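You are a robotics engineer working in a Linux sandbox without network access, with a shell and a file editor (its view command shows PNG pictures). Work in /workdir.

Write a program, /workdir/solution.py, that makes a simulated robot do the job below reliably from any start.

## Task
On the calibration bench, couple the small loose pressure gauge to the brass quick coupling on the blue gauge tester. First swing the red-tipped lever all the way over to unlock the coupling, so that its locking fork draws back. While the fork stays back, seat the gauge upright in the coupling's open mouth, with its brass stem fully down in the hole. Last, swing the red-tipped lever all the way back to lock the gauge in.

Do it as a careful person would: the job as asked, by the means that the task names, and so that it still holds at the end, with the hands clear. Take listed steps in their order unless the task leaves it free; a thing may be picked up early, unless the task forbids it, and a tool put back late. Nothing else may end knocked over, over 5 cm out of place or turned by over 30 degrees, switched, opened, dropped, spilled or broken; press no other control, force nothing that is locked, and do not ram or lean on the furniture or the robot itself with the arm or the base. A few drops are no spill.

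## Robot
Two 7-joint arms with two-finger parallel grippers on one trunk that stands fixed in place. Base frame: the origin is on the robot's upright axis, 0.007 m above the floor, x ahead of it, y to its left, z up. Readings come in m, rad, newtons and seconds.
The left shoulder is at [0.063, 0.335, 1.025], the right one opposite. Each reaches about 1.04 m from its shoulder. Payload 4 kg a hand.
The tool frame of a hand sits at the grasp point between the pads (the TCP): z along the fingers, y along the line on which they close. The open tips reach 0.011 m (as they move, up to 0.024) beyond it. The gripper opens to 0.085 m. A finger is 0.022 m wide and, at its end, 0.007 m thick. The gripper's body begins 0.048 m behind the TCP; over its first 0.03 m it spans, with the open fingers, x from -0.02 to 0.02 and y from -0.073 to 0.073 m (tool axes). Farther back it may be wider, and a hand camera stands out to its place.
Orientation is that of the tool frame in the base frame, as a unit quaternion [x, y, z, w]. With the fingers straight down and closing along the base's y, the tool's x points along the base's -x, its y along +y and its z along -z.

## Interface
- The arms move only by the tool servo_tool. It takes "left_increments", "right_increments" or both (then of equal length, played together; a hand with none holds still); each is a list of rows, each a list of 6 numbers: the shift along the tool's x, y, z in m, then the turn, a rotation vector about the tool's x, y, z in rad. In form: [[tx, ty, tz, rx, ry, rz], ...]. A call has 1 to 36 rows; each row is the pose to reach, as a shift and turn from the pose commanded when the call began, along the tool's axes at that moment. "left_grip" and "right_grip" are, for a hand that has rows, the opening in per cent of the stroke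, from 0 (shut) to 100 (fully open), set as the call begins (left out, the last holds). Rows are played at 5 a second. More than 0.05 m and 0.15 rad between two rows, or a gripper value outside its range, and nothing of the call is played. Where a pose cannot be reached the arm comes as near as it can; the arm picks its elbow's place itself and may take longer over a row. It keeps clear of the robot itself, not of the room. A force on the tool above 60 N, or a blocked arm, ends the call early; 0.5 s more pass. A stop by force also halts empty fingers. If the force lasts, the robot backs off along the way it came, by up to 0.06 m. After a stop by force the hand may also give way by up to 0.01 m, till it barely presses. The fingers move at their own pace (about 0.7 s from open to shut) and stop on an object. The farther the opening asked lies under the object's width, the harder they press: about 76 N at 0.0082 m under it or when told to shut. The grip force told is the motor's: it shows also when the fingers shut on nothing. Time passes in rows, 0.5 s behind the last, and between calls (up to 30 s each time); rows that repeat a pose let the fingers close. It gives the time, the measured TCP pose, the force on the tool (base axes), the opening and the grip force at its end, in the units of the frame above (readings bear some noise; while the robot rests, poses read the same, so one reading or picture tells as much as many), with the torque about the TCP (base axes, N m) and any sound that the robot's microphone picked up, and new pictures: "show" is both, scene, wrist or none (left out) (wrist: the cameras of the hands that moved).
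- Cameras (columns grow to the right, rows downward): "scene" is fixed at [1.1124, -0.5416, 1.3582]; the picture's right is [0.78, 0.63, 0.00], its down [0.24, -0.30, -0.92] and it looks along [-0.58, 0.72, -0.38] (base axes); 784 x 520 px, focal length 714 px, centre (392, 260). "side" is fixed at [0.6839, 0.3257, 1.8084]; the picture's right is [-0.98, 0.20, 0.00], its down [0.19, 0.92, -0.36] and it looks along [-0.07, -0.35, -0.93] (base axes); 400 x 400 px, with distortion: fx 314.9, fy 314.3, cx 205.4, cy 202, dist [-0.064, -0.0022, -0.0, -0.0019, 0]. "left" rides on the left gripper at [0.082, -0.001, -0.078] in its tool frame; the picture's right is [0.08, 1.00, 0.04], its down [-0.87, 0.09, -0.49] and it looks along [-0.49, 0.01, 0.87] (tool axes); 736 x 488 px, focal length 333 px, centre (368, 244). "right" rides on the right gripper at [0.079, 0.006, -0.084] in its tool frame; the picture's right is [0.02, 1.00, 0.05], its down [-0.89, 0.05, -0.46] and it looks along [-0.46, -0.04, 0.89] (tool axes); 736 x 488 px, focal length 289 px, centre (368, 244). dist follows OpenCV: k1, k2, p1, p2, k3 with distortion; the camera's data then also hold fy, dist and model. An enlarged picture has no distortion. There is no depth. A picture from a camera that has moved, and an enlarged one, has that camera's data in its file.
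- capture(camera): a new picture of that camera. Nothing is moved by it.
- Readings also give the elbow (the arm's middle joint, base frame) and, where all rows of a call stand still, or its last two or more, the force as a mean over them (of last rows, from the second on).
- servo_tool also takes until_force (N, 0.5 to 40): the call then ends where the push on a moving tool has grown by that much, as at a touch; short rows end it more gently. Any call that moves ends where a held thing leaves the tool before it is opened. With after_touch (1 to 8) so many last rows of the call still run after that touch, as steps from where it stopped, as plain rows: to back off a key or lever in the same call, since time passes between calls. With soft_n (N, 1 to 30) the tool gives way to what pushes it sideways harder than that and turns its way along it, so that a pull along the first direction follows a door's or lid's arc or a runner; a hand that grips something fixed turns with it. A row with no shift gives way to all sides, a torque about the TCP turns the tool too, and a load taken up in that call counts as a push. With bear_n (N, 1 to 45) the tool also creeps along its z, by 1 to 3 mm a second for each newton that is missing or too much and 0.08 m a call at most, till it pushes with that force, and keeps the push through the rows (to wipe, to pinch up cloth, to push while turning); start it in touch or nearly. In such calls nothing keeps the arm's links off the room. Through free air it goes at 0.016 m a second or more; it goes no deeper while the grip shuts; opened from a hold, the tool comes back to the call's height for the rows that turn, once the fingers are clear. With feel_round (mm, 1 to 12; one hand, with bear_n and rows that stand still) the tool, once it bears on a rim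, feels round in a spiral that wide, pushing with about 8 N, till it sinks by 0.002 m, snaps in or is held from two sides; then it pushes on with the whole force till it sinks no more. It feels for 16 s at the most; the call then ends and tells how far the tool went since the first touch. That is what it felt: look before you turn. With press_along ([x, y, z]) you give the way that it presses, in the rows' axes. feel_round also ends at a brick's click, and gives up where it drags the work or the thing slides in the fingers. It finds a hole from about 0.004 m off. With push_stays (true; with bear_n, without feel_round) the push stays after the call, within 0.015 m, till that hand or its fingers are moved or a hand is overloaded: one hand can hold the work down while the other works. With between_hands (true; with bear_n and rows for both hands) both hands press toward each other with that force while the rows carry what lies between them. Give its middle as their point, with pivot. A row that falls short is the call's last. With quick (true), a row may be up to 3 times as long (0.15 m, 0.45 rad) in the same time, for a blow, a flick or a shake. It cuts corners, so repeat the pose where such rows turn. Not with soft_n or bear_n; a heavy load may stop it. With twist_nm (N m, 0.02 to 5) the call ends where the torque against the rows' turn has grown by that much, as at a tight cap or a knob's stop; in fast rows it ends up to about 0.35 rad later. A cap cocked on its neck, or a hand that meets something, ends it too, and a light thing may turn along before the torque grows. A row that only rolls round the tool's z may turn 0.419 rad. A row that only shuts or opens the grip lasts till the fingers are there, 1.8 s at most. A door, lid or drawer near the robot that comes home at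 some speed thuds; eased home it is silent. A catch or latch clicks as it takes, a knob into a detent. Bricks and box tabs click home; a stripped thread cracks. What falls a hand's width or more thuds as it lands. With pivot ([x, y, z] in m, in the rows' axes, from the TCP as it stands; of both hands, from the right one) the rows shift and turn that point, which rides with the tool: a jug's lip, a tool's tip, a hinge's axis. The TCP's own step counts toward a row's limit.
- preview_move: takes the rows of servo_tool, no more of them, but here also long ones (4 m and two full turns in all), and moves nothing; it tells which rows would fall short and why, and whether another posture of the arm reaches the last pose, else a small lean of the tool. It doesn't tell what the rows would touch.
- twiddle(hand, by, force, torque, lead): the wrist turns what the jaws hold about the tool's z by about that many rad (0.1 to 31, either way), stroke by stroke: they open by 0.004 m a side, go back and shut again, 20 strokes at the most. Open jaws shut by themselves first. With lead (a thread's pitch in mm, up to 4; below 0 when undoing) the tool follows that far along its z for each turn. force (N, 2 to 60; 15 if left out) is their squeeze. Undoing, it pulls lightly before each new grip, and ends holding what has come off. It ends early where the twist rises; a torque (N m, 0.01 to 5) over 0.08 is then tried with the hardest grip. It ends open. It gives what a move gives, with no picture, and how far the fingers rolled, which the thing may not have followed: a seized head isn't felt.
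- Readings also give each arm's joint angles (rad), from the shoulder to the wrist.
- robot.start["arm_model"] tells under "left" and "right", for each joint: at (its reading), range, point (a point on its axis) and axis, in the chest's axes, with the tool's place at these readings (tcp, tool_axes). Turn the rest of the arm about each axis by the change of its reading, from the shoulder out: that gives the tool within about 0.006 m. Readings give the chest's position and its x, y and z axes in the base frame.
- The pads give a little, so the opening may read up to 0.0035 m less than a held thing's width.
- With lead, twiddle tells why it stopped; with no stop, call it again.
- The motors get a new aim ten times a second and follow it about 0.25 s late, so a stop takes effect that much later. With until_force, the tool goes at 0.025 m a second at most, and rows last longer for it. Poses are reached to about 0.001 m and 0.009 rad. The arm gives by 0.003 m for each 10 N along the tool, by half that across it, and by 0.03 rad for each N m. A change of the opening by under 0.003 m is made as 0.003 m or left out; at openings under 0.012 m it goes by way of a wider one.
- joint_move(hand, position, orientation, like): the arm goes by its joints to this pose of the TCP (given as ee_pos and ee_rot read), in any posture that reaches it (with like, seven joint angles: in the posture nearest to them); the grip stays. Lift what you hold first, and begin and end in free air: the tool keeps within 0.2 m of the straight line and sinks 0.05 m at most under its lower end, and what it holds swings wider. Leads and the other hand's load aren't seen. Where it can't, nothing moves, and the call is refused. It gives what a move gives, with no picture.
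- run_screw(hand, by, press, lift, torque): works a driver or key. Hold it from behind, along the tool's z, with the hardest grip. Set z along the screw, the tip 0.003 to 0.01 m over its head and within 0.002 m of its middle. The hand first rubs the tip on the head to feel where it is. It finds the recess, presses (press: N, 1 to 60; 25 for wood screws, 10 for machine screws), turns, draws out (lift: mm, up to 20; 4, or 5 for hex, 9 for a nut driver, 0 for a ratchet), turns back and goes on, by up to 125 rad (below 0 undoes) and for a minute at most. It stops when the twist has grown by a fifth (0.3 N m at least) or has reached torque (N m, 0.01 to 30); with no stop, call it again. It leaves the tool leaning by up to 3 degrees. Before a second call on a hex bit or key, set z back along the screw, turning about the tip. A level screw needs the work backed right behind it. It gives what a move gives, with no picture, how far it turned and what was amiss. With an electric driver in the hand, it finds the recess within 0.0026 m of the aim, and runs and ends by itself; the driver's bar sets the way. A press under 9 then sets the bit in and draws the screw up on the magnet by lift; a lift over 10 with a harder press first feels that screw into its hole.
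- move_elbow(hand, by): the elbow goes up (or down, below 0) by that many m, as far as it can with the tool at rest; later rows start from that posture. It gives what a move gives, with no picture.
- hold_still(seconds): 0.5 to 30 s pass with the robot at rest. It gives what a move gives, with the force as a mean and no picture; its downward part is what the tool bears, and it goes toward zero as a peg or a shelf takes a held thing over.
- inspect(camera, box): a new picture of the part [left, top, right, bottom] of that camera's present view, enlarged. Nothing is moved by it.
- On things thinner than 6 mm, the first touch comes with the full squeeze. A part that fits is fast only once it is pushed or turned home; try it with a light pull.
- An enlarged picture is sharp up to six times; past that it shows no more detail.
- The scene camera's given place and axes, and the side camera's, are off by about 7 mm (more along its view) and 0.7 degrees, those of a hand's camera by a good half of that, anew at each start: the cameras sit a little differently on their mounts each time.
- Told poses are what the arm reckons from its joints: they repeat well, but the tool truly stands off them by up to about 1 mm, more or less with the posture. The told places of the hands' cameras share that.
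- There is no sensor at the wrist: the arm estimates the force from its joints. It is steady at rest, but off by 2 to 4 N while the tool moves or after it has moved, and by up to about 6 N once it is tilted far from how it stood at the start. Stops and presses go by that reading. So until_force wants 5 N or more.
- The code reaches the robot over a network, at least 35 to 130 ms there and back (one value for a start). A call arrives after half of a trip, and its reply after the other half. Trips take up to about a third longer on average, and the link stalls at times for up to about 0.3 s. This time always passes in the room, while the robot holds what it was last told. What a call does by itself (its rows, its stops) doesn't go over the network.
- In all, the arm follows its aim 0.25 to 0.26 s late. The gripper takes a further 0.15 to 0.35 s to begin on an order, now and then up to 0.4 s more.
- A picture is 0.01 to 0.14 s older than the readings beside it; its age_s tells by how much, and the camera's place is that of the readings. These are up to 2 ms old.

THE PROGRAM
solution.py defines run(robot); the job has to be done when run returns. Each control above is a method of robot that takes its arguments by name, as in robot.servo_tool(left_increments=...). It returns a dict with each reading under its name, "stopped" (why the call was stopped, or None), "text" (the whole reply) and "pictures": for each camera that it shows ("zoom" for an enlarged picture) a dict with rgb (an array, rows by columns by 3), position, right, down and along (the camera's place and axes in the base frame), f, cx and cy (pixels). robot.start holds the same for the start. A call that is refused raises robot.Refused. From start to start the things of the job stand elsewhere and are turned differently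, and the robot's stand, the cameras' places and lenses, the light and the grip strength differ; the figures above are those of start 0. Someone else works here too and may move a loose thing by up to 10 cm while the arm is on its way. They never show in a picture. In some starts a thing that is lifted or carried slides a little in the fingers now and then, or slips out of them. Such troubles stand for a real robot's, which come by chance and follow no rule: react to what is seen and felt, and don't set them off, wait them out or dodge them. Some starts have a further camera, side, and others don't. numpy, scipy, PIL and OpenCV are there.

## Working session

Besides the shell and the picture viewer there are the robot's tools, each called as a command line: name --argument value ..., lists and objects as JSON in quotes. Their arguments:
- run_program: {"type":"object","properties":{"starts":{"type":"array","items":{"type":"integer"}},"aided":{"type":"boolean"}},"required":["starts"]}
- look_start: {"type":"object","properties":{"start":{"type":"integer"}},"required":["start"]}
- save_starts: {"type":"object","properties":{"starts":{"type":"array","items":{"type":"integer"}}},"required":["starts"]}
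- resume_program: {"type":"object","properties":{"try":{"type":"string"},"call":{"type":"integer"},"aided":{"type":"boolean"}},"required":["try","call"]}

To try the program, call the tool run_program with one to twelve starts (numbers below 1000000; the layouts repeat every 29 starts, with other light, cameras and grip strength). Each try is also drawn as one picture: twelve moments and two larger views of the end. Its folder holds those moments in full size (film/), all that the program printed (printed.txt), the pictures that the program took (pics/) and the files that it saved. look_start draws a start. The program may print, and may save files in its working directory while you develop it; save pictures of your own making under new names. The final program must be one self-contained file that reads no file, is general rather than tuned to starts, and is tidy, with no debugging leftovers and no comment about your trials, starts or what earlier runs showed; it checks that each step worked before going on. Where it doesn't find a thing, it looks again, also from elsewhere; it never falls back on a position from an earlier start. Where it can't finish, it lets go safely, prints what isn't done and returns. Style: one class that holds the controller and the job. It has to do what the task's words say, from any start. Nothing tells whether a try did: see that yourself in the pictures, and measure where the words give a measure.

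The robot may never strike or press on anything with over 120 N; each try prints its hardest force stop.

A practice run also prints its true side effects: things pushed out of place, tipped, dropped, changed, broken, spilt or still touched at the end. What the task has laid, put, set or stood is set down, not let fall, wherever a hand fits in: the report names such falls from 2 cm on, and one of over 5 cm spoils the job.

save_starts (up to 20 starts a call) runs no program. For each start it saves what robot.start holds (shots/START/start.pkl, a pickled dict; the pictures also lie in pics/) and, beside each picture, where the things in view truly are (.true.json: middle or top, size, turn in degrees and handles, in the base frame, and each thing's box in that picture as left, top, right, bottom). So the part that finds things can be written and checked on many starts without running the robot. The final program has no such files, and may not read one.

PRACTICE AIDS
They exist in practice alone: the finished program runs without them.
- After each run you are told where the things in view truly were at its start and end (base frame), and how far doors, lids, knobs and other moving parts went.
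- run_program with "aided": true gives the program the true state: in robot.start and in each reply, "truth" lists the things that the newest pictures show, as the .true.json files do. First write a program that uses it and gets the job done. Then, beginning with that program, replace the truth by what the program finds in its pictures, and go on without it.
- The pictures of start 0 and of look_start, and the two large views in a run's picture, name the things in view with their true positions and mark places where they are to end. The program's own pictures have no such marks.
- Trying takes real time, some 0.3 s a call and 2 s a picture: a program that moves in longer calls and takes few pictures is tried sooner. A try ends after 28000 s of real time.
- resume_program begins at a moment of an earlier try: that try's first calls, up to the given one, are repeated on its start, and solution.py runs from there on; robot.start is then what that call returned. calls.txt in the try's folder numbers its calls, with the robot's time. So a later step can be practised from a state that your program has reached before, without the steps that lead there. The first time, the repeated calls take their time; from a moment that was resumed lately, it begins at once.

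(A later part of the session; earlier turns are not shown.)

```bash
cd /workdir && ls && wc -l src/* dev/* && cat src/50_job.py
```

```text
build.py
dev
pics
runs
shots
solution.py
src
start0
tools
v
  154 src/10_geometry.py
  115 src/15_models.py
  173 src/20_vision.py
  205 src/30_finders.py
   78 src/40_planning.py
  656 src/50_job.py
   53 dev/base.py
   64 dev/dbg.py
   16 dev/e1.py
   53 dev/e2.py
   34 dev/e3.py
   40 dev/e4.py
   42 dev/e5.py
   32 dev/e6.py
   13 dev/e7.py
 1728 total


# ---------------------------------------------------------------- the controller and the job

HANDS = ("left", "right")
OTHER = {"left": "right", "right": "left"}
SIDE = {"left": 1, "right": -1}
STAND_OFF = 0.06  # how far from a grip the last, straight stretch begins
HOVER = 0.014  # how far over the coupling's mouth the stem is lined up
REGRIP_COST = 9


class GaugeJob:
    """Unlocks the tester's coupling, seats the loose gauge in it and locks it again."""

    def __init__(self, robot):
        self.robot = robot
        self.readings = dict(robot.start)
        chest = pose(robot.start["chest position"], np.transpose(robot.start["chest axes"]))
        self.shoulder = {hand: apply(chest, robot.start["arm_model"][hand]["point"][1]) for hand in HANDS}
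        self.lens = {hand: robot.start["pictures"][hand] for hand in HANDS}
        self.mount = {hand: inverse(self.tool(hand)) @ camera_pose(self.lens[hand]) for hand in HANDS}
        self.correction = {hand: np.eye(4) for hand in HANDS}
        self.tester = None  # the tester's frame
        self.lever = LOCKED  # the lever's angle from upright
        self.gauge = None  # the gauge's frame while it rests at a known place
        self.last_seen = None  # where the gauge was last known to be
        self.held = None  # while a hand holds the gauge: that hand, its grip and the gauge's frame in it
        self.clutter = None  # points on the other things on the bench
        self.gauge_grips, self.lever_grips = gauge_grips(), lever_grips()
        self.seat_plans = {}

    # ------------------------------------------------------------ the job

    def run(self):
        steps = [("finding the tester and the gauge", self.look_around),
                 ("unlocking the coupling", lambda: self.swing_lever(UNLOCKED)),
                 ("seating the gauge", self.seat_gauge),
                 ("locking the gauge in", self.lock_gauge)]
        try:
            while steps:
                note("STEP", steps[0][0])  #DBG
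                steps[0][1]()
                steps.pop(0)
        except (RuntimeError, self.robot.Refused) as trouble:
            print(f"Not done: {', '.join(name for name, _ in steps)} ({trouble}).")
        self.clear_hands()

    def look_around(self):
        for hand in HANDS:
            self.swing_arm(hand, 0.0)
        for hand in HANDS:
            self.calibrate(hand)
        self.find_tester()
        self.find_gauge()
        self.inspect_coupling(self.nearest_hand(self.tester[:3, 3]))

    def lock_gauge(self):
        views = self.swing_lever(LOCKED)
        if not self.gauge_is_seated(views):
            raise RuntimeError("the gauge is no longer seated")

    def clear_hands(self):
        for hand in HANDS:
            try:
                if self.held and self.held.hand == hand:
                    self.set_gauge_aside()
                self.rest(hand)
            except (RuntimeError, self.robot.Refused) as trouble:
                print(f"Not done: drawing the {hand} hand back ({trouble}).")

    # ------------------------------------------------------------ the lever

    def swing_lever(self, goal):
        """Swing the lever to its stop at `goal`, stroke by stroke; returns the views that show it there."""
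        for _ in range(12):
            hand, grip, end = self.plan_stroke(goal)
            if not self.stroke(hand, grip, end, end == goal) or end == goal:
                views = self.inspect_coupling(hand)
                if abs(self.lever - goal) < 3.5 * DEG:
                    return views
        raise RuntimeError("the lever does not reach its stop")

    def plan_stroke(self, goal):
        """The hand, grip and end angle for the next stroke, in which the hand turns with the lever."""
        counts = (1, 2, 3, 4, 6, 10)
        ends = [goal + (self.lever - goal) * (1 - 1 / count) for count in counts]
        levers = np.array([[lever_frame(self.tester, angle) for angle in np.linspace(self.lever, end, 4)]
                           for end in ends])
        tools = levers[None] @ np.array([grip.tool for grip in self.lever_grips])[:, None, None]
        bounds = np.array([arm_strain(self.shoulder[hand], tools).max(-1) for hand in HANDS])
        bounds += np.array([[grip.cost] for grip in self.lever_grips]) + counts
        bounds[0] += 1  # the left hand has to reach across the pump

        def examine(index):
            h, g, e = np.unravel_index(index, bounds.shape)
            hand, grip, arc = HANDS[h], self.lever_grips[g], tools[g, e]
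            balls = hand_balls(grip.opening)
            cost = tightness(self.clearance(None, balls, arc, "lever").min())
            if cost < np.inf:
                cost = max(cost, *(self.way_out(hand, balls, tool, "lever")[1] for tool in arc[[0, -1]]))
            return (hand, grip, ends[e]), cost

        plan, cost = cheapest(bounds.ravel(), examine, 0.2)
        if plan is None:
            raise RuntimeError("no grip on the lever is free")
        note("stroke", plan[0], self.lever / DEG, plan[2] / DEG, "cost", cost, describe(lever_frame(self.tester, self.lever) @ plan[1].tool))  #DBG
        return plan

    def stroke(self, hand, grip, end, to_stop):
        """Grip the lever, turn it to `end` or on to its stop, and let go; tells whether it followed."""
        lever = lever_frame(self.tester, self.lever)
        if not self.take_hold(hand, grip, lever, LEVER, "lever"):
            return False
        first, first_angle = self.tool(hand), self.lever
        tip = apply(inverse(first) @ lever, Z * TIP_RADIUS)

        def tool_at(angle):
            return lever_frame(self.tester, angle) @ inverse(lever) @ first

        def felt_angle():
            x, _, z = apply(inverse(self.tester) @ self.tool(hand), tip) - PIVOT
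            return np.arctan2(-x, z)

        aim, stalls = end, 0
        stopped = self.move(hand, [tool_at(angle) for angle in np.linspace(first_angle, end, 18)], settle=0)
        self.lever = felt_angle()
        note_lever(self, hand, aim)  #DBG
        while to_stop and not stopped and stalls < 2 and abs(aim - end) < 30 * DEG:
            last, aim = aim, aim + np.sign(end - LOCKED / 2) * 2 * DEG
            stopped = self.move(hand, [tool_at(aim)], start=tool_at(last), settle=0)
            stalls = stalls + 1 if abs(felt_angle() - self.lever) < 0.7 * DEG else 0
            self.lever = felt_angle()
            note_lever(self, hand, aim)  #DBG
        if not stopped:
            self.move(hand, [tool_at(0.8 * self.lever + 0.2 * aim)], start=tool_at(aim), step=0.005)
        note_lever(self, hand, aim)  #DBG
        self.let_go(hand, grip, "lever")
        return abs(self.lever - end) < 10 * DEG

    # ------------------------------------------------------------ the gauge

    def seat_gauge(self):
        """Bring the gauge into the coupling; if it was moved or slipped, find it and take it again."""
        for _ in range(10):
            if self.gauge is None:
                self.find_gauge()
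            (hand, grip, seat), cost = self.plan_pick(self.gauge)
            note("pick", hand, grip and grip.width, grip and grip.cost, "cost", cost, grip and describe(self.gauge @ grip.tool), "seat", seat is not None and describe(seat @ grip.tool))  #DBG
            if cost == np.inf:
                raise RuntimeError("no grip on the gauge is free")
            if not self.pick_gauge(hand, grip):
                continue
            if seat is not None and self.insert_gauge(seat):
                return
            if self.held:
                self.set_gauge_aside()
        raise RuntimeError("the gauge does not go into the coupling")

    def seats(self):
        """The frames of the seated gauge, turned every way."""
        return self.tester @ [pose(Z * (SEAT + STEM_END), turn(Z * yaw)) for yaw in np.arange(0, 360, 10) * DEG]

    def plan_seat(self, hand, grip):
        """The turn of the seated gauge that suits this grip, and its cost."""
        if (hand, id(grip)) not in self.seat_plans:
            seats, balls = self.seats(), hand_balls(grip.opening)
            self.seat_plans[hand, id(grip)] = cheapest(
                arm_strain(self.shoulder[hand], seats @ grip.tool),
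                lambda index: (seats[index], self.way_out(hand, balls, seats[index] @ grip.tool, "gauge")[1]), 0.1)
        return self.seat_plans[hand, id(grip)]

    def plan_pick(self, gauge):
        """The hand, grip and seat for the gauge, and their cost; no seat if it is better regripped first."""
        tools = gauge @ [grip.tool for grip in self.gauge_grips]
        bounds = np.array([arm_strain(self.shoulder[hand], tools) for hand in HANDS])
        bounds += [grip.cost for grip in self.gauge_grips]

        def examine(index):
            h, g = np.unravel_index(index, bounds.shape)
            hand, grip = HANDS[h], self.gauge_grips[g]
            seat, cost = None, self.way_out(hand, hand_balls(grip.opening), tools[g], "gauge")[1]
            if cost < np.inf:
                seat, seat_cost = self.plan_seat(hand, grip)
                seat, cost = (seat, cost + seat_cost) if seat_cost < REGRIP_COST else (None, cost + REGRIP_COST)
            return (hand, grip, seat), cost

        plan, cost = cheapest(bounds.ravel(), examine, 0.1)
        return plan or (None, None, None), cost

    def pick_gauge(self, hand, grip):
        """Take the gauge and lift it a little; tells whether the hand then holds it."""
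        taken = self.take_hold(hand, grip, self.gauge, CASE, "gauge")
        self.gauge = None
        if taken:
            self.held = SimpleNamespace(hand=hand, grip=grip, gauge=inverse(grip.tool))
            lifted, _ = self.way_out(hand, self.balls_of(hand), self.tool(hand), "gauge", skip=0.01)
            self.move(hand, [lifted], step=0.01)
        return self.held is not None

    def insert_gauge(self, seat):
        """Line the held gauge up over the coupling, push it down and let go; tells whether it is seated."""
        hand, grip = self.held.hand, self.held.grip
        rise = Z * (MOUTH - SEAT + HOVER)
        self.travel(hand, shifted(seat, rise + Z * 0.015) @ inverse(self.held.gauge))
        for _ in range(6):
            if not self.held:
                break
            self.move(hand, [shifted(seat, rise) @ inverse(self.held.gauge)], step=0.008, angle=0.04)
            seen = self.see_held_gauge()
            if seen is None:
                continue
            seat = pose(self.seats()[0, :3, 3], upright(seen)[:3, :3])
            off, lean = gap_between(seen, shifted(seat, rise))
            if off > 0.005 or lean > 5 * DEG:
                continue
            seated = seat @ inverse(self.held.gauge)
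            self.move(hand, [shifted(seated, Z * (MOUTH - SEAT + 0.005))], step=0.004, angle=0.03)
            if self.held:
                self.move(hand, [shifted(seated, -Z * 0.012)], step=0.002, until_force=8, settle=0)
            high = self.tool(hand)[2, 3] - seated[2, 3]
            note("pressed", high * 1000, self.readings[f"{hand}_ft_force"], TRUTH.get("pressure gauge"))  #DBG
            if high < 0.003 or not self.held:
                self.let_go(hand, grip, "gauge")
                self.gauge = seat
                if self.gauge_is_seated(self.inspect_coupling(OTHER[hand])):
                    return True
                self.gauge = None
                break
            self.move(hand, [shifted(self.tool(hand), rise - Z * high)], step=0.005)
        return False

    def see_held_gauge(self):
        """The frame of the gauge over the coupling as the other hand sees it, if it does."""
        hand = self.held.hand
        views = self.inspect_coupling(OTHER[hand])
        if not self.held:
            return None
        if self.lever > UNLOCKED + 5 * DEG:
            raise RuntimeError("the coupling has not stayed unlocked")
        case = self.tool(hand) @ self.held.gauge
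        pivots = [self.tool(hand)[:3, 1]] + [case[:3, 1]] * (self.held.grip.width > CASE_DEPTH)
        slips = np.vstack([SHIFT, *(np.r_[0, 0, 0, axis] for axis in pivots)])
        case, share = fit_pose(views, visible_edges(CASE, 0.002), case, slips, (0.005, 0.003, 0.002, 0.001, 0.0005))
        seen, stem = fit_stem(views, case, self.tester_solids(), slips)
        note_gauge("held", self, seen, share, self.tool(hand) @ self.held.gauge, stem)  #DBG
        if share < 0.18 or stem < 0.18:
            return None
        self.held.gauge = inverse(self.tool(hand)) @ seen
        return seen

    def gauge_is_seated(self, views):
        """Whether the case stands as low and as straight over the coupling as only a seated gauge can."""
        seen, share = fit_case(views, self.gauge, self.tester_solids())
        note_gauge("seated", self, upright(seen), share, self.gauge)  #DBG
        x, y, z = seen[:3, 3] - self.seats()[0, :3, 3]
        return share > 0.18 and np.hypot(x, y) < 0.008 and abs(z) < 0.003

    def set_gauge_aside(self):
        """Put the held gauge down on the free bench beside the tester, turned for a good next grip."""
        hand, grip = self.held.hand, self.held.grip
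        spots = apply(self.tester, grid_of(np.arange(-0.17, 0.05, 0.03), np.arange(-0.3, -0.11, 0.02), 0))
        room = self.room_distance(None, spots + Z * 0.09)
        rests = [pose(Z * STEM_END)] + [pose(Z * CASE_DEPTH / 2, turn(X * side * np.pi / 2)) for side in (1, -1)]
        places = np.array([pose(spot, turn(Z * yaw)) @ rest for spot in spots[room > 0.9 * room.max()]
                           for yaw in np.arange(0, 360, 20) * DEG for rest in rests])
        tools = places @ inverse(self.held.gauge)
        bounds = arm_strain(self.shoulder[hand], tools) + self.least_pick_costs(places, rests)

        def examine(index):
            cost = self.way_out(hand, hand_balls(grip.opening), shifted(tools[index], Z * 0.002), "gauge")[1]
            return index, cost

        index, cost = cheapest(bounds, examine, 0.2)
        if index is None:
            raise RuntimeError("there is no free place for the gauge")
        note("aside", cost, apply(inverse(self.tester), places[index][:3, 3]) * 1000, describe(tools[index]))  #DBG
        self.travel(hand, shifted(tools[index], Z * 0.03))
        if self.held:
            self.move(hand, [shifted(tools[index], -Z * 0.006)], step=0.003, until_force=6)
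            self.let_go(hand, grip, "gauge")
            self.gauge = places[index]
            self.rest(hand)
            self.gauge = None

    def least_pick_costs(self, places, rests):
        """For gauges that rest in turn as `rests` do, the least cost of a grip from there into the coupling."""
< truncated lines 315-410 >
..., 45, 0.25, 50):
            views.append(self.picture(hand, case[:3, 3], 0.17))
            if len(views) > 1:
                case, _ = fit_case(views, case, solids)
                agreeing = aligned(views, visible_edges(CASE, 0.003, solids), case)
                case, share = fit_case(agreeing, case, solids, (0.001, 0.0005))
                gauge, stem = fit_stem(agreeing, case, solids)
                note_gauge("fine", self, gauge, share, stem=stem)  #DBG
                if share < 0.18:
                    break
                standing = abs(case[2, 3] - self.tester[2, 3] - STEM_END) < 0.007 and abs(case[2, 1]) < 0.1
                if standing and (stem > 0.2 or share > 0.3):
                    return upright(case)
                if stem > 0.2:
                    return gauge
        return None

    def map_clutter(self, points, middle):
        """Keep the points that belong to neither tester nor gauge, as columns standing on the bench."""
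        bench = self.tester[2, 3]
        points = points[distance_to(self.tester_solids(), points) > 0.012]
        if self.gauge is not None:
            points = points[distance_to(placed(self.gauge, CASE + STEM), points) > 0.008]
        points = points[np.argsort(-points[:, 2])]
        tops = points[np.unique(np.rint(points[:, :2] / 0.003), axis=0, return_index=True)[1]]
        columns = np.vstack([tops - Z * drop for drop in np.arange(0, 0.32, 0.008)])
        columns = columns[columns[:, 2] > bench]
        if self.clutter is not None:
            older = self.clutter.data
            columns = np.vstack([columns, older[np.linalg.norm(older[:, :2] - middle[:2], axis=1) > 0.2]])
        self.clutter = cKDTree(np.unique(columns, axis=0))

    def inspect_coupling(self, hand):
        """Look closely at the coupling from two sides, to know its exact place and the lever's angle."""
        targets = apply(self.tester, [(0, 0, MOUTH + 0.002), (0, 0, MOUTH + 0.02), (0, -0.03, 0.1),
                                      PIVOT + Z * 0.03, PIVOT - X * 0.05 + Z * 0.02])
        middle = apply(self.tester, (-0.01, -0.02, 0.16))
        views = [self.picture(hand, middle, 0.22) for _ in self.vantages(hand, targets, 2, 35, 0.27, 50)]
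        edges_of = visible_edges(COUPLING, 0.0015, placed(self.tester, FIXED_PARTS))
        tester, share = fit_pose(views, edges_of, self.tester, SHIFT, (0.003, 0.002, 0.001))
        views = aligned(views, edges_of, tester)
        lever, redness = search_lever(views, tester)
        note_tester("coupling", tester, share, lever, redness)  #DBG
        if share < 0.15 or redness < 0.3:
            raise RuntimeError("the coupling is not in sight")
        self.tester, self.lever = tester, lever
        return views

    def vantages(self, hand, targets, count, elevation, distance, apart, clear=6):
        """Bring the camera to `count` places with a clear view of the targets, `apart` degrees apart."""
        targets = np.array(targets)
        middle = targets.mean(0)
        ahead = heading(middle - self.shoulder[hand])
        aside, rise, far = grid_of(np.arange(-96, 97, 12) * DEG, np.arange(14, 81, 11) * DEG,
                                   distance * np.array([0.85, 1, 1.25, 1.6, 2.1])).T
        ways = np.array([level(ahead + a) * np.cos(r) - Z * np.sin(r) for a, r in zip(aside, rise)])
        eyes = middle - ways * far[:, None]
        axes = [tool_axes(ahead + 0.7 * a, 102 * DEG - r) for a, r in zip(aside, rise)]
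        tools = np.array([pose(eye - turned @ self.mount[hand][:3, 3], turned) for eye, turned in zip(eyes, axes)])
        bounds = (0.5 * arm_strain(self.shoulder[hand], tools) + ((rise / DEG - elevation) / 25) ** 2
                  + 1.5 * np.abs(np.log(far / distance)) + 0.1 * aside ** 2)

        def examine(index):
            cost = tightness(self.clearance(hand, self.balls_of(hand), tools[[index]])[0] - 0.02, 0.03)
            if cost < np.inf:
                lines = targets + unit(eyes[index] - targets) * np.arange(0.02, far[index], 0.008)[:, None, None]
                other = self.hand_in_room(OTHER[hand])
                gap, nearest = cKDTree(other[:, :3]).query(lines)
                gap = np.minimum(gap - other[nearest, 3], self.room_distance(None, lines, "gauge", "lever"))
                cost += clear * np.clip(1 - gap.min(0) / 0.012, 0, 1).mean()
            return index, cost

        for _ in range(count):
            index, cost = cheapest(bounds, examine)
            if index is None:
                raise RuntimeError("the camera finds no place to look from")
            note("vantage", hand, (ahead + aside[index]) / DEG, rise[index] / DEG, far[index], "cost", bounds[index], cost)  #DBG
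            self.travel(hand, tools[index])
            yield index
            bounds += 6 * np.maximum(1 - np.arccos(np.clip(ways @ ways[index], -1, 1)) / (apart * DEG), 0)

    # ------------------------------------------------------------ what is in the way

    def tester_solids(self):
        return placed(self.tester, FIXED_PARTS + COUPLING + VENT_VALVE)

    def hand_in_room(self, hand):
        return move_balls(self.tool(hand), hand_balls(round(self.readings[f"{hand}_opening"], 3)))

    def balls_of(self, hand):
        """The hand and what it holds, as balls in the tool frame."""
        balls = hand_balls(round(self.readings[f"{hand}_opening"], 3))
        if self.held and self.held.hand == hand:
            return np.vstack([balls, move_balls(self.held.gauge, GAUGE_BALLS)])
        return balls

    def room_distance(self, hand, points, *but):
        """Distance of points from all that is known, `but` the things named; with a hand, from the other arm too."""
        solids = self.tester_solids()
        if "lever" not in but:
            solids += placed(lever_frame(self.tester, self.lever), LEVER)
        if "gauge" not in but and self.gauge is not None:
            solids += placed(self.gauge, [CASE[1], rod((0, 0, -68), (0, 0, 0), 9)])
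        if hand:
            other = OTHER[hand]
            elbow = np.array(self.readings[f"{other}_elbow"]) * 1000
            solids += placed(self.tool(other), HAND_WITH_MARGIN)
            solids += [rod(elbow, joint * 1000, 80)
                       for joint in (self.shoulder[other], apply(self.tool(other), -Z * WRIST))]
        if self.clutter is None:
            solids += placed(self.tester, UNSEEN_CLUTTER) if hand else []
            nearest = np.inf
        else:
            nearest = self.clutter.query(points, distance_upper_bound=0.09)[0]
        return np.minimum(np.minimum(nearest, points[..., 2] - self.tester[2, 3]), distance_to(solids, points))

    def clearance(self, hand, balls, tools, *but):
        """For each tool pose, the least gap between these balls and the room."""
        tools = np.asarray(tools)
        centres = balls[:, :3] @ tools[:, :3, :3].transpose(0, 2, 1) + tools[:, None, :3, 3]
        return (self.room_distance(hand, centres, *but) - balls[:, 3]).min(1)

    def way_out(self, hand, balls, tool, thing, skip=0.0):
        """The end of the freest straight way from a grip on `thing` along the pads, and its cost."""
        if not skip and tightness(self.clearance(None, balls, [tool], thing)[0]) == np.inf:
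            return tool @ pose(-Z * STAND_OFF), np.inf
        back, up = -tool[:3, 2], Z if skip else unit(Z - tool[:3, 1] * tool[2, 1])
        ways = [back, unit(back + up)] + [up] * bool(skip or up @ back > 0)
        paths = [[shifted(tool, way * far) for far in np.linspace(skip, STAND_OFF, 7)] for way in ways[::-1 if skip else 1]]
        costs = [tightness(self.clearance(None, balls, path, thing)) for path in paths]
        costs = [cost.max() + 0.1 * cost.mean() + 9 * (arm_strain(self.shoulder[hand], path[-1]) == np.inf)
                 for cost, path in zip(costs, paths)]
        return paths[np.argmin(costs)][-1], min(costs)

    def route(self, hand, goal):
        """Poses on a free way to the goal, over whatever stands between."""
        start, shoulder, balls = self.tool(hand), self.shoulder[hand], self.balls_of(hand)
        easy = tool_axes(heading(start[:3, 3] + goal[:3, 3] - 2 * shoulder), 55 * DEG)
        spins = np.linspace(*(rotvec_of(easy.T @ end[:3, :3]) for end in (start, goal)), 4)
        slack = max(0.0, 0.003 - self.clearance(hand, balls, [start, goal]).min())
        lifts = [(0, 0)] + [(max(rise, 0) + over, max(-rise, 0) + over)
                            for rise in [goal[2, 3] - start[2, 3]] for over in (0, 0.04, 0.08, 0.14, 0.22, 0.3)]

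        def examine(index):
            places = np.linspace(*(end[:3, 3] + Z * lift for end, lift in zip((start, goal), lifts[index])), 4)
            corners = [pose(place, easy @ turn(spin)) for place, spin in zip(places, spins)]
            path = [within_reach(shoulder, tool) for tool in steps_along(start, [*corners, goal], 0.014, 0.05)]
            cost = 0.05 * tightness(self.clearance(hand, balls, path) + slack, 0.035).sum()
            return path[::-2][::-1], cost

        path, cost = cheapest([2 * sum(lift) for lift in lifts], examine)
        if path is None:
            raise RuntimeError(f"the {hand} hand has no free way")
        return path

    # ------------------------------------------------------------ moving

    def tool(self, hand):
        return pose(self.readings[f"{hand}_ee_pos"], Rotation.from_quat(self.readings[f"{hand}_ee_rot"]).as_matrix())

    def nearest_hand(self, place):
        return min(HANDS, key=lambda hand: np.linalg.norm(place - self.shoulder[hand]))

    def take_in(self, reply):
        """Keep a reply's readings and notice if the gauge has left the fingers; returns why it stopped."""
        self.readings.update(reply)
        if self.held:
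            self.last_seen = self.tool(self.held.hand)[:3, 3]
            if self.readings[f"{self.held.hand}_opening"] < 0.016 or "left the tool" in (reply["stopped"] or ""):
                note("LOST", reply["stopped"])  #DBG
                self.held = None
        return reply["stopped"]

    @staticmethod
    def rows(start, poses):
        return [[*map(float, step[:3, 3]), *map(float, rotvec_of(step))] for step in inverse(start) @ poses]

    def move(self, hand, goals, step=0.035, angle=0.11, start=None, settle=1, **options):
        """Go straight through the goals; returns why the robot stopped early, if it did."""
        start = self.tool(hand) if start is None else start
        poses = steps_along(start, goals, step, angle) + [goals[-1]] * settle
        while poses:
            part, poses = poses[:27], poses[27:]
            stopped = self.take_in(self.robot.servo_tool(**{f"{hand}_increments": self.rows(start, part)}, **options))
            if stopped:
                note("STOP", stopped[:70], self.readings[f"{hand}_ft_force"])  #DBG
                return stopped
            start = part[-1]
        return None

    def set_opening(self, hand, opening):
        self.move(hand, [self.tool(hand)], settle=3, **{f"{hand}_grip": min(100.0, 100 * opening / 0.085)})

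    def is_wound_up(self, hand):
        """Whether the arm has drifted far from its plain posture with the elbow up."""
        joints = np.abs(self.readings[f"{hand}_joint angles"])
        return joints[2] > 0.9 or joints[4] > 2.0

    def can_follow(self, hand, path):
        rows = self.rows(self.tool(hand), path[::-(len(path) // 30 + 1)][::-1])
        verdict = self.robot.preview_move(**{f"{hand}_increments": rows})["text"]
        if "short" in verdict: note("SHORT", verdict, self.readings[f"{hand}_joint angles"])  #DBG
        return "short" not in verdict

    def travel(self, hand, goal):
        """Go to a pose in free air; an empty hand first unwinds its arm, if it has to."""
        held, path = self.held, self.route(hand, goal)
        if not self.can_follow(hand, path):
            self.rest(hand, unwind=True)
            path = self.route(hand, goal)
        self.move(hand, path, settle=2)
        note_arm(self, hand, goal)  #DBG
        off, askew = gap_between(self.tool(hand), goal)
        if held is self.held and (off > 0.01 or askew > 4 * DEG):
            raise RuntimeError(f"the {hand} hand does not get there")

    def rest_pose(self, hand, azimuth):
        return pose(self.shoulder[hand] + level(azimuth) * 0.47 + Z * 0.3, tool_axes(azimuth, 50 * DEG))

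    def swing_arm(self, hand, azimuth):
        """Go by the joints to the high resting pose, elbow up, that points this way."""
        goal = self.rest_pose(hand, azimuth)
        self.take_in(self.robot.joint_move(
            hand=hand, position=goal[:3, 3].tolist(), orientation=Rotation.from_matrix(goal[:3, :3]).as_quat().tolist(),
            like=[float(-SIDE[hand] * azimuth), -0.17, 0, 1.47, 0, 0.97, 0]))
        note_arm(self, hand, goal)  #DBG

    def rest(self, hand, unwind=False):
        """Bring the hand up and out of the other's way."""
        azimuth = 0.5 * heading(self.tester[:3, 3]) + SIDE[hand] * 12 * DEG
        goal = self.rest_pose(hand, azimuth)
        if gap_between(self.tool(hand), goal)[0] > 0.02:
            self.move(hand, self.route(hand, goal))
        if unwind or self.is_wound_up(hand):
            self.swing_arm(hand, azimuth)

    def make_room_for(self, hand):
        self.rest(OTHER[hand])
        if self.is_wound_up(hand):
            self.rest(hand)

    def take_hold(self, hand, grip, frame, solids, thing):
        """Go near a thing, see that it is still there, go in and grip it; tells whether the hand holds it."""
        tool = frame @ grip.tool
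        self.make_room_for(hand)
        self.set_opening(hand, grip.opening)
        self.travel(hand, self.way_out(hand, hand_balls(grip.opening), tool, thing)[0])
        view = self.picture(hand, tool[:3, 3], 0.14)
        seen, share = fit_pose([view], visible_edges(solids, 0.0015), frame, SHIFT, (0.002, 0.001, 0.0005))
        shift = (seen - frame)[:3, 3]
        note("last look", thing, share, tool[:3, :3].T @ shift * 1000)  #DBG
        if share < 0.2 or np.linalg.norm(shift) > 0.008:
            return False
        tool = tool @ pose(Y * (shift @ tool[:3, 1]))
        if not self.move(hand, [tool], step=0.005, until_force=12):
            self.set_opening(hand, 0)
            note("hold", self.readings[f"{hand}_opening"], self.readings[f"{hand}_finger_force"], self.readings[f"{hand}_ft_force"], (self.tool(hand) - tool)[:3, 3] * 1000)  #DBG
            if abs(self.readings[f"{hand}_opening"] - grip.width) < 0.005:
                return True
        grip.cost += 1
        self.let_go(hand, grip, thing)
        return False

    def let_go(self, hand, grip, thing):
        if self.held and self.held.hand == hand:
            self.held = None
        self.set_opening(hand, grip.opening)
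        self.move(hand, [self.way_out(hand, hand_balls(grip.opening), self.tool(hand), thing)[0]], step=0.008)


def run(robot):
    robot = watched(robot)  #DBG
    GaugeJob(robot).run()
    save_log()  #DBG
```

```bash
cd /workdir && cat src/10_geometry.py src/15_models.py src/40_planning.py dev/dbg.py build.py
```

```text
from functools import cache
from types import SimpleNamespace

import cv2
import numpy as np
from scipy import ndimage
from scipy.spatial import cKDTree
from scipy.spatial.transform import Rotation

DEG = np.pi / 180
X, Y, Z = np.eye(3)


# ---------------------------------------------------------------- poses (4 x 4 matrices)

def unit(v):
    return v / np.maximum(np.linalg.norm(v, axis=-1, keepdims=True), 1e-12)


def pose(place=(0, 0, 0), axes=np.eye(3)):
    matrix = np.eye(4)
    matrix[:3, :3], matrix[:3, 3] = axes, place
    return matrix


def turn(rotvec):
    return Rotation.from_rotvec(rotvec).as_matrix()


def rotvec_of(axes):
    return Rotation.from_matrix(axes[:3, :3]).as_rotvec()


def inverse(frame):
    return pose(-frame[:3, :3].T @ frame[:3, 3], frame[:3, :3].T)


def apply(frame, points):
    return np.asarray(points) @ frame[:3, :3].T + frame[:3, 3]


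def shifted(frame, by):
    return pose(frame[:3, 3] + by, frame[:3, :3])


def gap_between(a, b):
    """The distance and the angle between two poses."""
    return np.linalg.norm(a[:3, 3] - b[:3, 3]), np.linalg.norm(rotvec_of(inverse(a) @ b))


def heading(v):
    return np.arctan2(v[1], v[0])


def level(azimuth):
    return np.array([np.cos(azimuth), np.sin(azimuth), 0.0])


def tool_axes(azimuth, tilt):
    """Tool axes with the camera on top and the fingers `tilt` up from straight down."""
    x = level(azimuth) * np.cos(tilt) + Z * np.sin(tilt)
    z = level(azimuth) * np.sin(tilt) - Z * np.cos(tilt)
    return np.column_stack([x, np.cross(z, x), z])


def steps_along(start, goals, step, angle):
    """Poses at most `step` and `angle` apart, on straight lines through the goals."""
    poses = []
    for goal in goals:
        far, wide = gap_between(start, goal)
        count = int(max(far / step, wide / angle)) + 1
        shift, spin = goal[:3, 3] - start[:3, 3], rotvec_of(inverse(start) @ goal)
        poses += [pose(start[:3, 3] + shift * part, start[:3, :3] @ turn(spin * part))
                  for part in np.arange(1, count + 1) / count]
        start = goal
    return poses


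# ---------------------------------------------------------------- solids (sizes given in mm)

def box(x, y, z):
    low, high = np.array([sorted(x), sorted(y), sorted(z)]).T / 1000
    return SimpleNamespace(round=False, frame=pose((low + high) / 2), half=(high - low) / 2)


def rod(a, b, radius):
    a, b = np.array(a) / 1000, np.array(b) / 1000
    z = unit(b - a)
    x = unit(np.cross(Y if abs(z[1]) < 0.9 else Z, z))
    frame = pose((a + b) / 2, np.column_stack([x, np.cross(z, x), z]))
    return SimpleNamespace(round=True, frame=frame,
                           half=np.array([radius / 1000, np.linalg.norm(b - a) / 2]))


def placed(frame, solids):
    return [SimpleNamespace(round=s.round, frame=frame @ s.frame, half=s.half) for s in solids]


def distance_to(solids, points):
    """Signed distance of each point from the nearest of the solids."""
    flat = np.reshape(points, (-1, 3)).T
    nearest = np.full(flat.shape[1], np.inf)
    for solid in solids:
        local = np.abs(solid.frame[:3, :3].T @ (flat - solid.frame[:3, 3:]))
        if solid.round:
            local = np.array([np.sqrt(local[0] ** 2 + local[1] ** 2), local[2]])
        local -= solid.half[:, None]
        outside = np.sqrt((np.maximum(local, 0) ** 2).sum(0))
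        nearest = np.minimum(nearest, outside + np.minimum(local.max(0), 0))
    return nearest.reshape(np.shape(points)[:-1])


def along_line(a, b, spacing):
    """Points on a line and their tangents, one row of six each."""
    count = int(np.linalg.norm(b - a) / spacing + 0.5)
    points = a + np.outer((np.arange(count) + 0.5) / max(count, 1), b - a)
    return np.hstack([points, np.tile(unit(b - a), (count, 1))])


def outline(solids, eye, spacing):
    """Points and tangents on the edges and contours that solids have when seen from `eye`."""
    found = []
    for solid in solids:
        parts = []
        if solid.round:
            radius, half = solid.half
            angle = np.linspace(0, 2 * np.pi, int(2 * np.pi * radius / spacing) + 4, endpoint=False)
            ring = np.column_stack([np.cos(angle), np.sin(angle), 0 * angle])
            parts += [np.hstack([ring * radius + Z * end, np.cross(Z, ring)]) for end in {half, -half}]
            local = apply(inverse(solid.frame), eye)
            spread = np.arccos(min(1.0, radius / max(np.hypot(*local[:2]), 1e-9)))
            for side in (-spread, spread):
                middle = level(heading(local) + side) * radius
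                parts.append(along_line(middle - Z * half, middle + Z * half, spacing))
        else:
            for axis in range(3):
                for signs in ((0, 1, 1), (0, 1, -1), (0, -1, 1), (0, -1, -1)):
                    middle, reach = np.roll(signs, axis) * solid.half, np.eye(3)[axis] * solid.half
                    parts.append(along_line(middle - reach, middle + reach, spacing))
        found.append(move_edges(solid.frame, np.vstack(parts)))
    return np.vstack(found)


def move_edges(frame, edges):
    return np.hstack([apply(frame, edges[:, :3]), edges[:, 3:] @ frame[:3, :3].T])


def in_sight(points, eye, solids):
    """Which of the points no solid hides from `eye`."""
    rays = eye - points
    lengths = np.linalg.norm(rays, axis=1, keepdims=True)
    travel = np.minimum(np.geomspace(0.0008, 0.45, 30), lengths - 0.05)
    probes = points[:, None] + travel[..., None] * (rays / lengths)[:, None]
    return distance_to(solids, probes).min(1) > -0.0002


# ---------------------------------------------------------------- the shapes of the things

# Tester frame: origin on the bench under the coupling, x toward its back, y toward the pump.
FIXED_PARTS = [
    box((-160.5, 101), (-81, 281), (0, 5)),  # base plate
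    box((-118, 72), (-43.5, 246.5), (10.5, 51.5)),  # body with its chamfers
    box((-112.5, 66.5), (-49, 252), (10.5, 51.5)),
    box((-112.5, 66.5), (-43.5, 246.5), (5, 57)),
    box((-106, 24), (67.4, 132.6), (57, 94)),  # screw pump
    rod((-229, 100, 110), (29, 100, 110), 26),
    box((-236, -228), (90, 110), (80, 185)),
    rod((-304, 100, 175), (-240, 100, 175), 10.5),
    rod((11, 200, 57), (11, 200, 175), 8),  # reference gauge
    rod((-7, 200, 233), (25, 200, 233), 62),
]
COUPLING = [
    rod((0, 0, 57), (0, 0, 100), 15),
    rod((0, 0, 101), (0, 0, 119), 16.4),
    rod((0, 0, 110), (0, 0, 120), 15.4),
    rod((0, 0, 110), (0, 0, 120), 9.5),  # rim of the hole
    box((-12.7, 12.7), (16, 47.6), (57, 103)),  # the fork's guide
    rod((0, -46, 85), (0, -15, 85), 4.2),  # the lever's shaft
]
VENT_VALVE = [box((-160, -65), (190, 230), (57, 85))]
UNSEEN_CLUTTER = [box((-290, 400), (-1200, 400), (0, 220))]
MOUTH, SEAT = 0.120, 0.100

# Lever frame: origin on the pivot, y along the shaft, z along the arm.
LEVER = [
    rod((0, -5.5, 0), (0, 5.5, 0), 10.8),
    rod((0, 0, 0), (0, 0, 50), 5),
    rod((0, 0, 40.6), (0, 0, 69), 8.8),  # red tip
]
PIVOT, TIP_RADIUS, TIP_WIDTH = np.array([0, -0.056, 0.085]), 0.056, 0.018
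UNLOCKED, LOCKED = 0.0, 80 * DEG

# Gauge frame: origin in the middle of the case, y out of the dial, z away from the stem.
CASE = [
    rod((0, -12, 0), (0, 0, 0), 32.4),
    rod((0, -10.4, 0), (0, 10.7, 0), 34),
    rod((0, 12.7, 0), (0, 15.3, 0), 33.8),  # bezel
    rod((0, 0, 0), (0, 15.4, 0), 30.6),
]
STEM = [
    rod((0, 0, -46.4), (0, 0, -30), 9.5),
    rod((0, 0, -54), (0, 0, -40), 6.5),
    rod((0, 0, -66), (0, 0, -50), 2.8),
    rod((0, 0, -67.2), (0, 0, -63.8), 6.8),
]
CASE_RADIUS, CASE_DEPTH, STEM_END = 0.034, 0.024, 0.068

# Tool frame.
HAND_WITH_MARGIN = [
    rod((0, 0, -380), (0, 0, -50), 80),
    box((-45, 45), (-85, 85), (-100, 45)),
    box((0, 125), (-70, 70), (-190, -60)),
]
WRIST, UPPER_ARM, FOREARM, WIDE_OPEN = 0.3095, 0.4208, 0.3143, 0.0853


def lever_frame(tester, angle):
    return tester @ pose(PIVOT, turn(-Y * angle))


def balls_along(*capsules):
    """Rows (x, y, z, radius) of balls that fill capsules (end, end, radius) given in mm."""
    rows = []
    for a, b, radius in capsules:
        count = int(np.ceil(np.linalg.norm(np.subtract(b, a)) / (0.6 * radius + 3))) + 1
        rows += [[*centre, radius] for centre in np.linspace(a, b, count)]
    return np.array(rows) / 1000


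def move_balls(frame, balls):
    return np.hstack([apply(frame, balls[:, :3]), balls[:, 3:]])


@cache
def hand_balls(opening):
    """The gripper, its camera and the wrist as balls in the tool frame."""
    half = opening * 500
    tip = np.sqrt(57 ** 2 - (half - 6) ** 2) - 33
    parts = [((0, 0, -68), (0, 0, -80), 23), ((0, -20, -85), (0, 20, -85), 25),
             ((0, 0, -105), (0, 0, -230), 42), ((0, 0, -230), (0, 0, -330), 56),
             ((-42, -7, -96), (-42, 7, -96), 17), ((-42, -7, -112), (-42, 7, -112), 18),
             ((82, 0, -100), (55, 0, -120), 27), ((57, -28, -153), (57, 28, -153), 29)]
    for side in (1, -1):
        for x in (-1, 0, 1):
            parts += [((7.5 * x, side * (half + 3.5), tip - 3.5), (7.5 * x, side * (half + 3.5), tip - 36), 4),
                      ((7 * x, side * (half + 6.5), tip - 11), (7 * x, side * (half + 6.5), tip - 36), 4)]
        for x in (-9, 9):
            knuckle = (x, side * (half + 24), tip - 50)
            parts += [((x, side * (half + 7), tip - 43), knuckle, 8),
                      (knuckle, (x, side * (55 + 0.28 * half), -62 - 0.65 * half), 9),
                      ((1.3 * x, side * (half + 7), tip - 45), (1.3 * x, side * 13, -80), 8)]
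    return balls_along(*parts)


GAUGE_BALLS = balls_along(
    ((0, 0, -38), (0, 0, -40), 9.5), ((0, 0, -46), (0, 0, -61), 7),
    *[(2 * [(23 * np.cos(a), 0, 23 * np.sin(a))] + [12]) for a in np.arange(12) * 30 * DEG])


def pad_edges():
    """The edges of the open finger pads that the hand's camera sees, in the tool frame."""
    lines = []
    for side in (1, -1):
        face, rubber, back = side * (WIDE_OPEN * 500 + np.array([0, 1.57, 6.66]))
        lines += [((x, y, -25.4), (x, y, 7))
                  for x, y in ((10.95, face), (10.95, rubber), (10.95, back), (-10.95, face))]
        lines += [((-10, y, -26.4), (10, y, -26.4)) for y in (face, rubber)]
        lines += [((10.95, face, -26.4), (10.95, back - side / 2, -26.4)), ((-8, face, 11), (8, face, 11))]
    return np.vstack([along_line(*np.array(line) / 1000, 0.0008) for line in lines])


# ---------------------------------------------------------------- choosing grips and postures

def grip_on(place, closing, pointing, short, width, cost):
    """A way to hold a thing: the tool in the thing's frame, with the TCP `short` of `place`."""
    axes = np.column_stack([np.cross(closing, pointing), closing, pointing])
    return SimpleNamespace(tool=pose(place - pointing * short, axes), width=width,
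                           opening=round(width + 0.016, 3), cost=cost)


def gauge_grips():
    """Grips on the case, by its two faces or across its rim, that leave the stem free."""
    grips = []
    for side, swing in grid_of((1, -1), np.arange(-110, 111, 10) * DEG):
        grips += [grip_on(0 * X, Y * side, turn(Y * swing) @ -Z, short, CASE_DEPTH, cost)
                  for short, cost in ((0.005, 0.0), (0.018, 0.8))]
        for slant in np.arange(-45, 46, 15) * DEG:
            spin, cost = turn(Y * slant), 1.0 + 2 * slant ** 2
            grips += [grip_on(0 * X, spin @ X * side, spin @ turn(X * swing) @ -Z, short, 2 * CASE_RADIUS,
                              cost + 40 * short) for short in (0.002, 0.007 + 0.008 * np.sin(swing) ** 2)]
    return [grip for grip in grips
            if distance_to(STEM, apply(grip.tool, hand_balls(grip.opening)[:, :3])).min() > 0.01]


def lever_grips():
    """Grips on the lever's red tip."""
    return [grip_on(Z * TIP_RADIUS, turn(Z * spin) @ -Y, turn(Z * spin) @ turn(Y * swing) @ -Z, short,
                    TIP_WIDTH, 0.5 * spin ** 2 + 60 * short)
            for spin, swing, short in grid_of(np.arange(-90, 91, 15) * DEG, np.arange(-100, 101, 10) * DEG,
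                                              (0.006, 0.013))]


def arm_strain(shoulder, tools):
    """How awkward tool poses are for an arm with its elbow up; infinite where out of reach."""
    pointing = tools[..., :3, 2]
    wrist = tools[..., :3, 3] - pointing * WRIST - shoulder
    reach, out = np.linalg.norm(wrist, axis=-1), unit(wrist)
    hinge = unit(np.cross(Z, out))
    part = ((UPPER_ARM ** 2 - FOREARM ** 2 + reach ** 2) / (2 * reach))[..., None]
    elbow = out * part + np.cross(out, hinge) * np.sqrt(np.maximum(UPPER_ARM ** 2 - part ** 2, 0))
    forearm = unit(wrist - elbow)
    straight = (forearm * pointing).sum(-1, keepdims=True)
    top = np.cross(forearm, hinge)
    top = top - (forearm + pointing) * (top * pointing).sum(-1, keepdims=True) / np.maximum(1 + straight, 1e-6)
    bend = np.arccos(np.clip(straight[..., 0], -1, 1))
    roll = np.arccos(np.clip((top * tools[..., :3, 0]).sum(-1), -1, 1))
    spread = np.hypot(wrist[..., 0], wrist[..., 1])
    strain = ((np.maximum(np.abs(reach - 0.52) - 0.1, 0) / 0.06) ** 2 + (np.maximum(0.3 - spread, 0) / 0.1) ** 2
              + (bend / 1.3) ** 4 + (roll / 1.2) ** 2)
    possible = (reach > 0.32) & (reach < 0.71) & (spread > 0.17) & (wrist[..., 0] > 0.05) & (bend < 1.9) & (roll < 2.7)
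    return np.where(possible, strain, np.inf)


def within_reach(shoulder, tool):
    """The tool pose, shifted if its wrist would be too near to the shoulder or too far from it."""
    wrist = apply(tool, -Z * WRIST) - shoulder
    return shifted(tool, unit(wrist) * np.clip(np.linalg.norm(wrist), 0.32, 0.71) - wrist)


def tightness(clearance, ample=0.015):
    """The cost of passing something this closely."""
    return np.where(clearance > 0.0015, np.maximum(ample / np.maximum(clearance, 1e-4) - 1, 0), np.inf)


def cheapest(bounds, examine, slack=0.0):
    """The result and cost of the best option, to within `slack`.

    `bounds` are the costs known beforehand; examine(index) gives a result and a further cost.
    """
    best, least = None, np.inf
    for index in np.argsort(bounds):
        if bounds[index] + slack >= least:
            break
        result, extra = examine(index)
        if bounds[index] + extra < least:
            best, least = result, bounds[index] + extra
    return best, least


# ---- dev only
import pickle, time, traceback
LOG, TRUTH, STATE = [], {}, {'t': 0, 'calls': 0}
NOTES = open('notes.txt', 'w')
def fmt(a):
    if isinstance(a, (float, np.floating)): return f'{a:.3g}' if abs(a) < 1 else f'{a:.1f}'
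    if isinstance(a, (np.ndarray, list, tuple)) and np.ndim(a) == 1: return '[' + ' '.join(f'{x:.1f}' for x in a) + ']'
    if isinstance(a, np.ndarray) and a.ndim == 0: return fmt(float(a))
    return str(a)
def note(*a):
    print(f"{STATE['t']:.0f}/{STATE['calls']}", *map(fmt, a), file=NOTES, flush=True)
def describe(T):
    z = T[:3, 2]; az, tilt = heading(z), np.arccos(-z[2]); R = tool_axes(az, tilt).T @ T[:3, :3]
    return f'(az {az/DEG:.0f} tilt {tilt/DEG:.0f} roll {heading(R[:,0])/DEG:.0f})'
class watched:
    def __init__(s, r):
        s.r = r; s.start = r.start; s.Refused = r.Refused; s.see(r.start)
    def see(s, rep):
        for t in rep.get('truth') or []: TRUTH[t['name']] = dict(t, t=STATE['calls'])
        STATE['t'] = rep.get('t', STATE['t']); return rep
    def __getattr__(s, k):
        def f(**kw):
            STATE['calls'] += 1
            return s.see(getattr(s.r, k)(**kw))
        return f
def true_tester():
    tr = TRUTH
    if 'gauge comparator test port' not in tr or 'gauge comparator port lock' not in tr: return None
    P = np.array(tr['gauge comparator test port']['top']); ey = -unit(np.array(tr['gauge comparator port lock']['axis'])); return pose(P - Z * 0.1, np.c_[np.cross(ey, Z), ey, Z])
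def true_lever(): return TRUTH.get('gauge comparator port lock', {}).get('now')
def note_tester(tag, T, share, lever=None, red=None):
    T0 = true_tester(); e = () if T0 is None or T is None else ('err', (inverse(T0) @ T)[:3, 3] * 1000, rotvec_of(inverse(T0) @ T)[2] / DEG)
    note(tag, share, *(() if T is None else (T[:3, 3] * 1000, heading(T[:3, 0]) / DEG)), *e, *(() if lever is None else ('lever', lever / DEG, red, 'true', true_lever())))
    LOG.append(dict(tag=tag, frame=T))
def note_gauge(tag, job, G, share, ref=None, stem=None):
    if G is None: return note(tag, None)
    a = [tag, share, 'at', apply(inverse(job.tester), G[:3, 3]) * 1000, 'tilt', np.arccos(G[2, 2]) / DEG, 'yaw', heading(G[:3, 0]) / DEG]
    if ref is not None: a += ['off', (G - ref)[:3, 3] * 1000, 'foot', (apply(G, -Z * .068) - apply(ref, -Z * .068)) * 1000]
    if stem is not None: a += ['stem', stem]
    g = TRUTH.get('pressure gauge')
    if g: a += ['| err', (apply(G, -Z * 0.017) - g['centre']) * 1000, 'tilt', g.get('tilt'), 'yaw', g['yaw']]
    note(*a); LOG.append(dict(tag=tag, frame=G))
def note_lever(job, hand, r):
    L = lever_frame(job.tester, job.lever)
    note('  feel', job.lever / DEG, 'aim', r / DEG, 'true', true_lever(), 'F', L[:3, :3].T @ job.readings[f'{hand}_ft_force'], 'M', L[:3, :3].T @ job.readings[f'{hand}_torque'])
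def note_arm(job, hand, goal):
    off, ang = gap_between(job.tool(hand), goal)
    note('  arm', hand, job.readings[f'{hand}_joint angles'], 'elbow z', job.readings[f'{hand}_elbow'][2] * 100, 'off', off * 1000, ang / DEG)
def note_picture(job, hand, pic):
    p = dict(pic); p['rgb'] = cv2.imencode('.png', pic['rgb'])[1]
    LOG.append(dict(tag='pic', cam=hand, pic=p, K=job.correction[hand], balls=np.vstack([job.hand_in_room(h) for h in HANDS]), truth=dict(TRUTH), call=STATE['calls'],
                    readings={k: v for k, v in job.readings.items() if k not in ('pictures', 'text', 'truth')}, tester=job.tester, gauge=job.gauge, lever=job.lever, held=job.held))
    STATE['job'] = job
def save_log():
    job = STATE.get('job')
    LOG.append(dict(tag='end', clutter=None if job is None or job.clutter is None else job.clutter.data))
    pickle.dump(LOG, open('log.pkl', 'wb'))
_run = run
def run(robot):
    try: _run(robot)
    except Exception:
        traceback.print_exc(); note(traceback.format_exc()); save_log(); raise
import glob,sys
src=''.join(open(f).read() for f in sorted(glob.glob('/workdir/src/*.py')))
if 'final' in sys.argv:
    src=''.join(l for l in src.splitlines(True) if '#DBG' not in l)
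else:
    src+=open('/workdir/dev/dbg.py').read()
    for f in sys.argv[1:]: src+=open(f).read()
open('/workdir/solution.py','w').write(src); compile(src,'solution.py','exec'); print(len(src.splitlines()),'lines')
```

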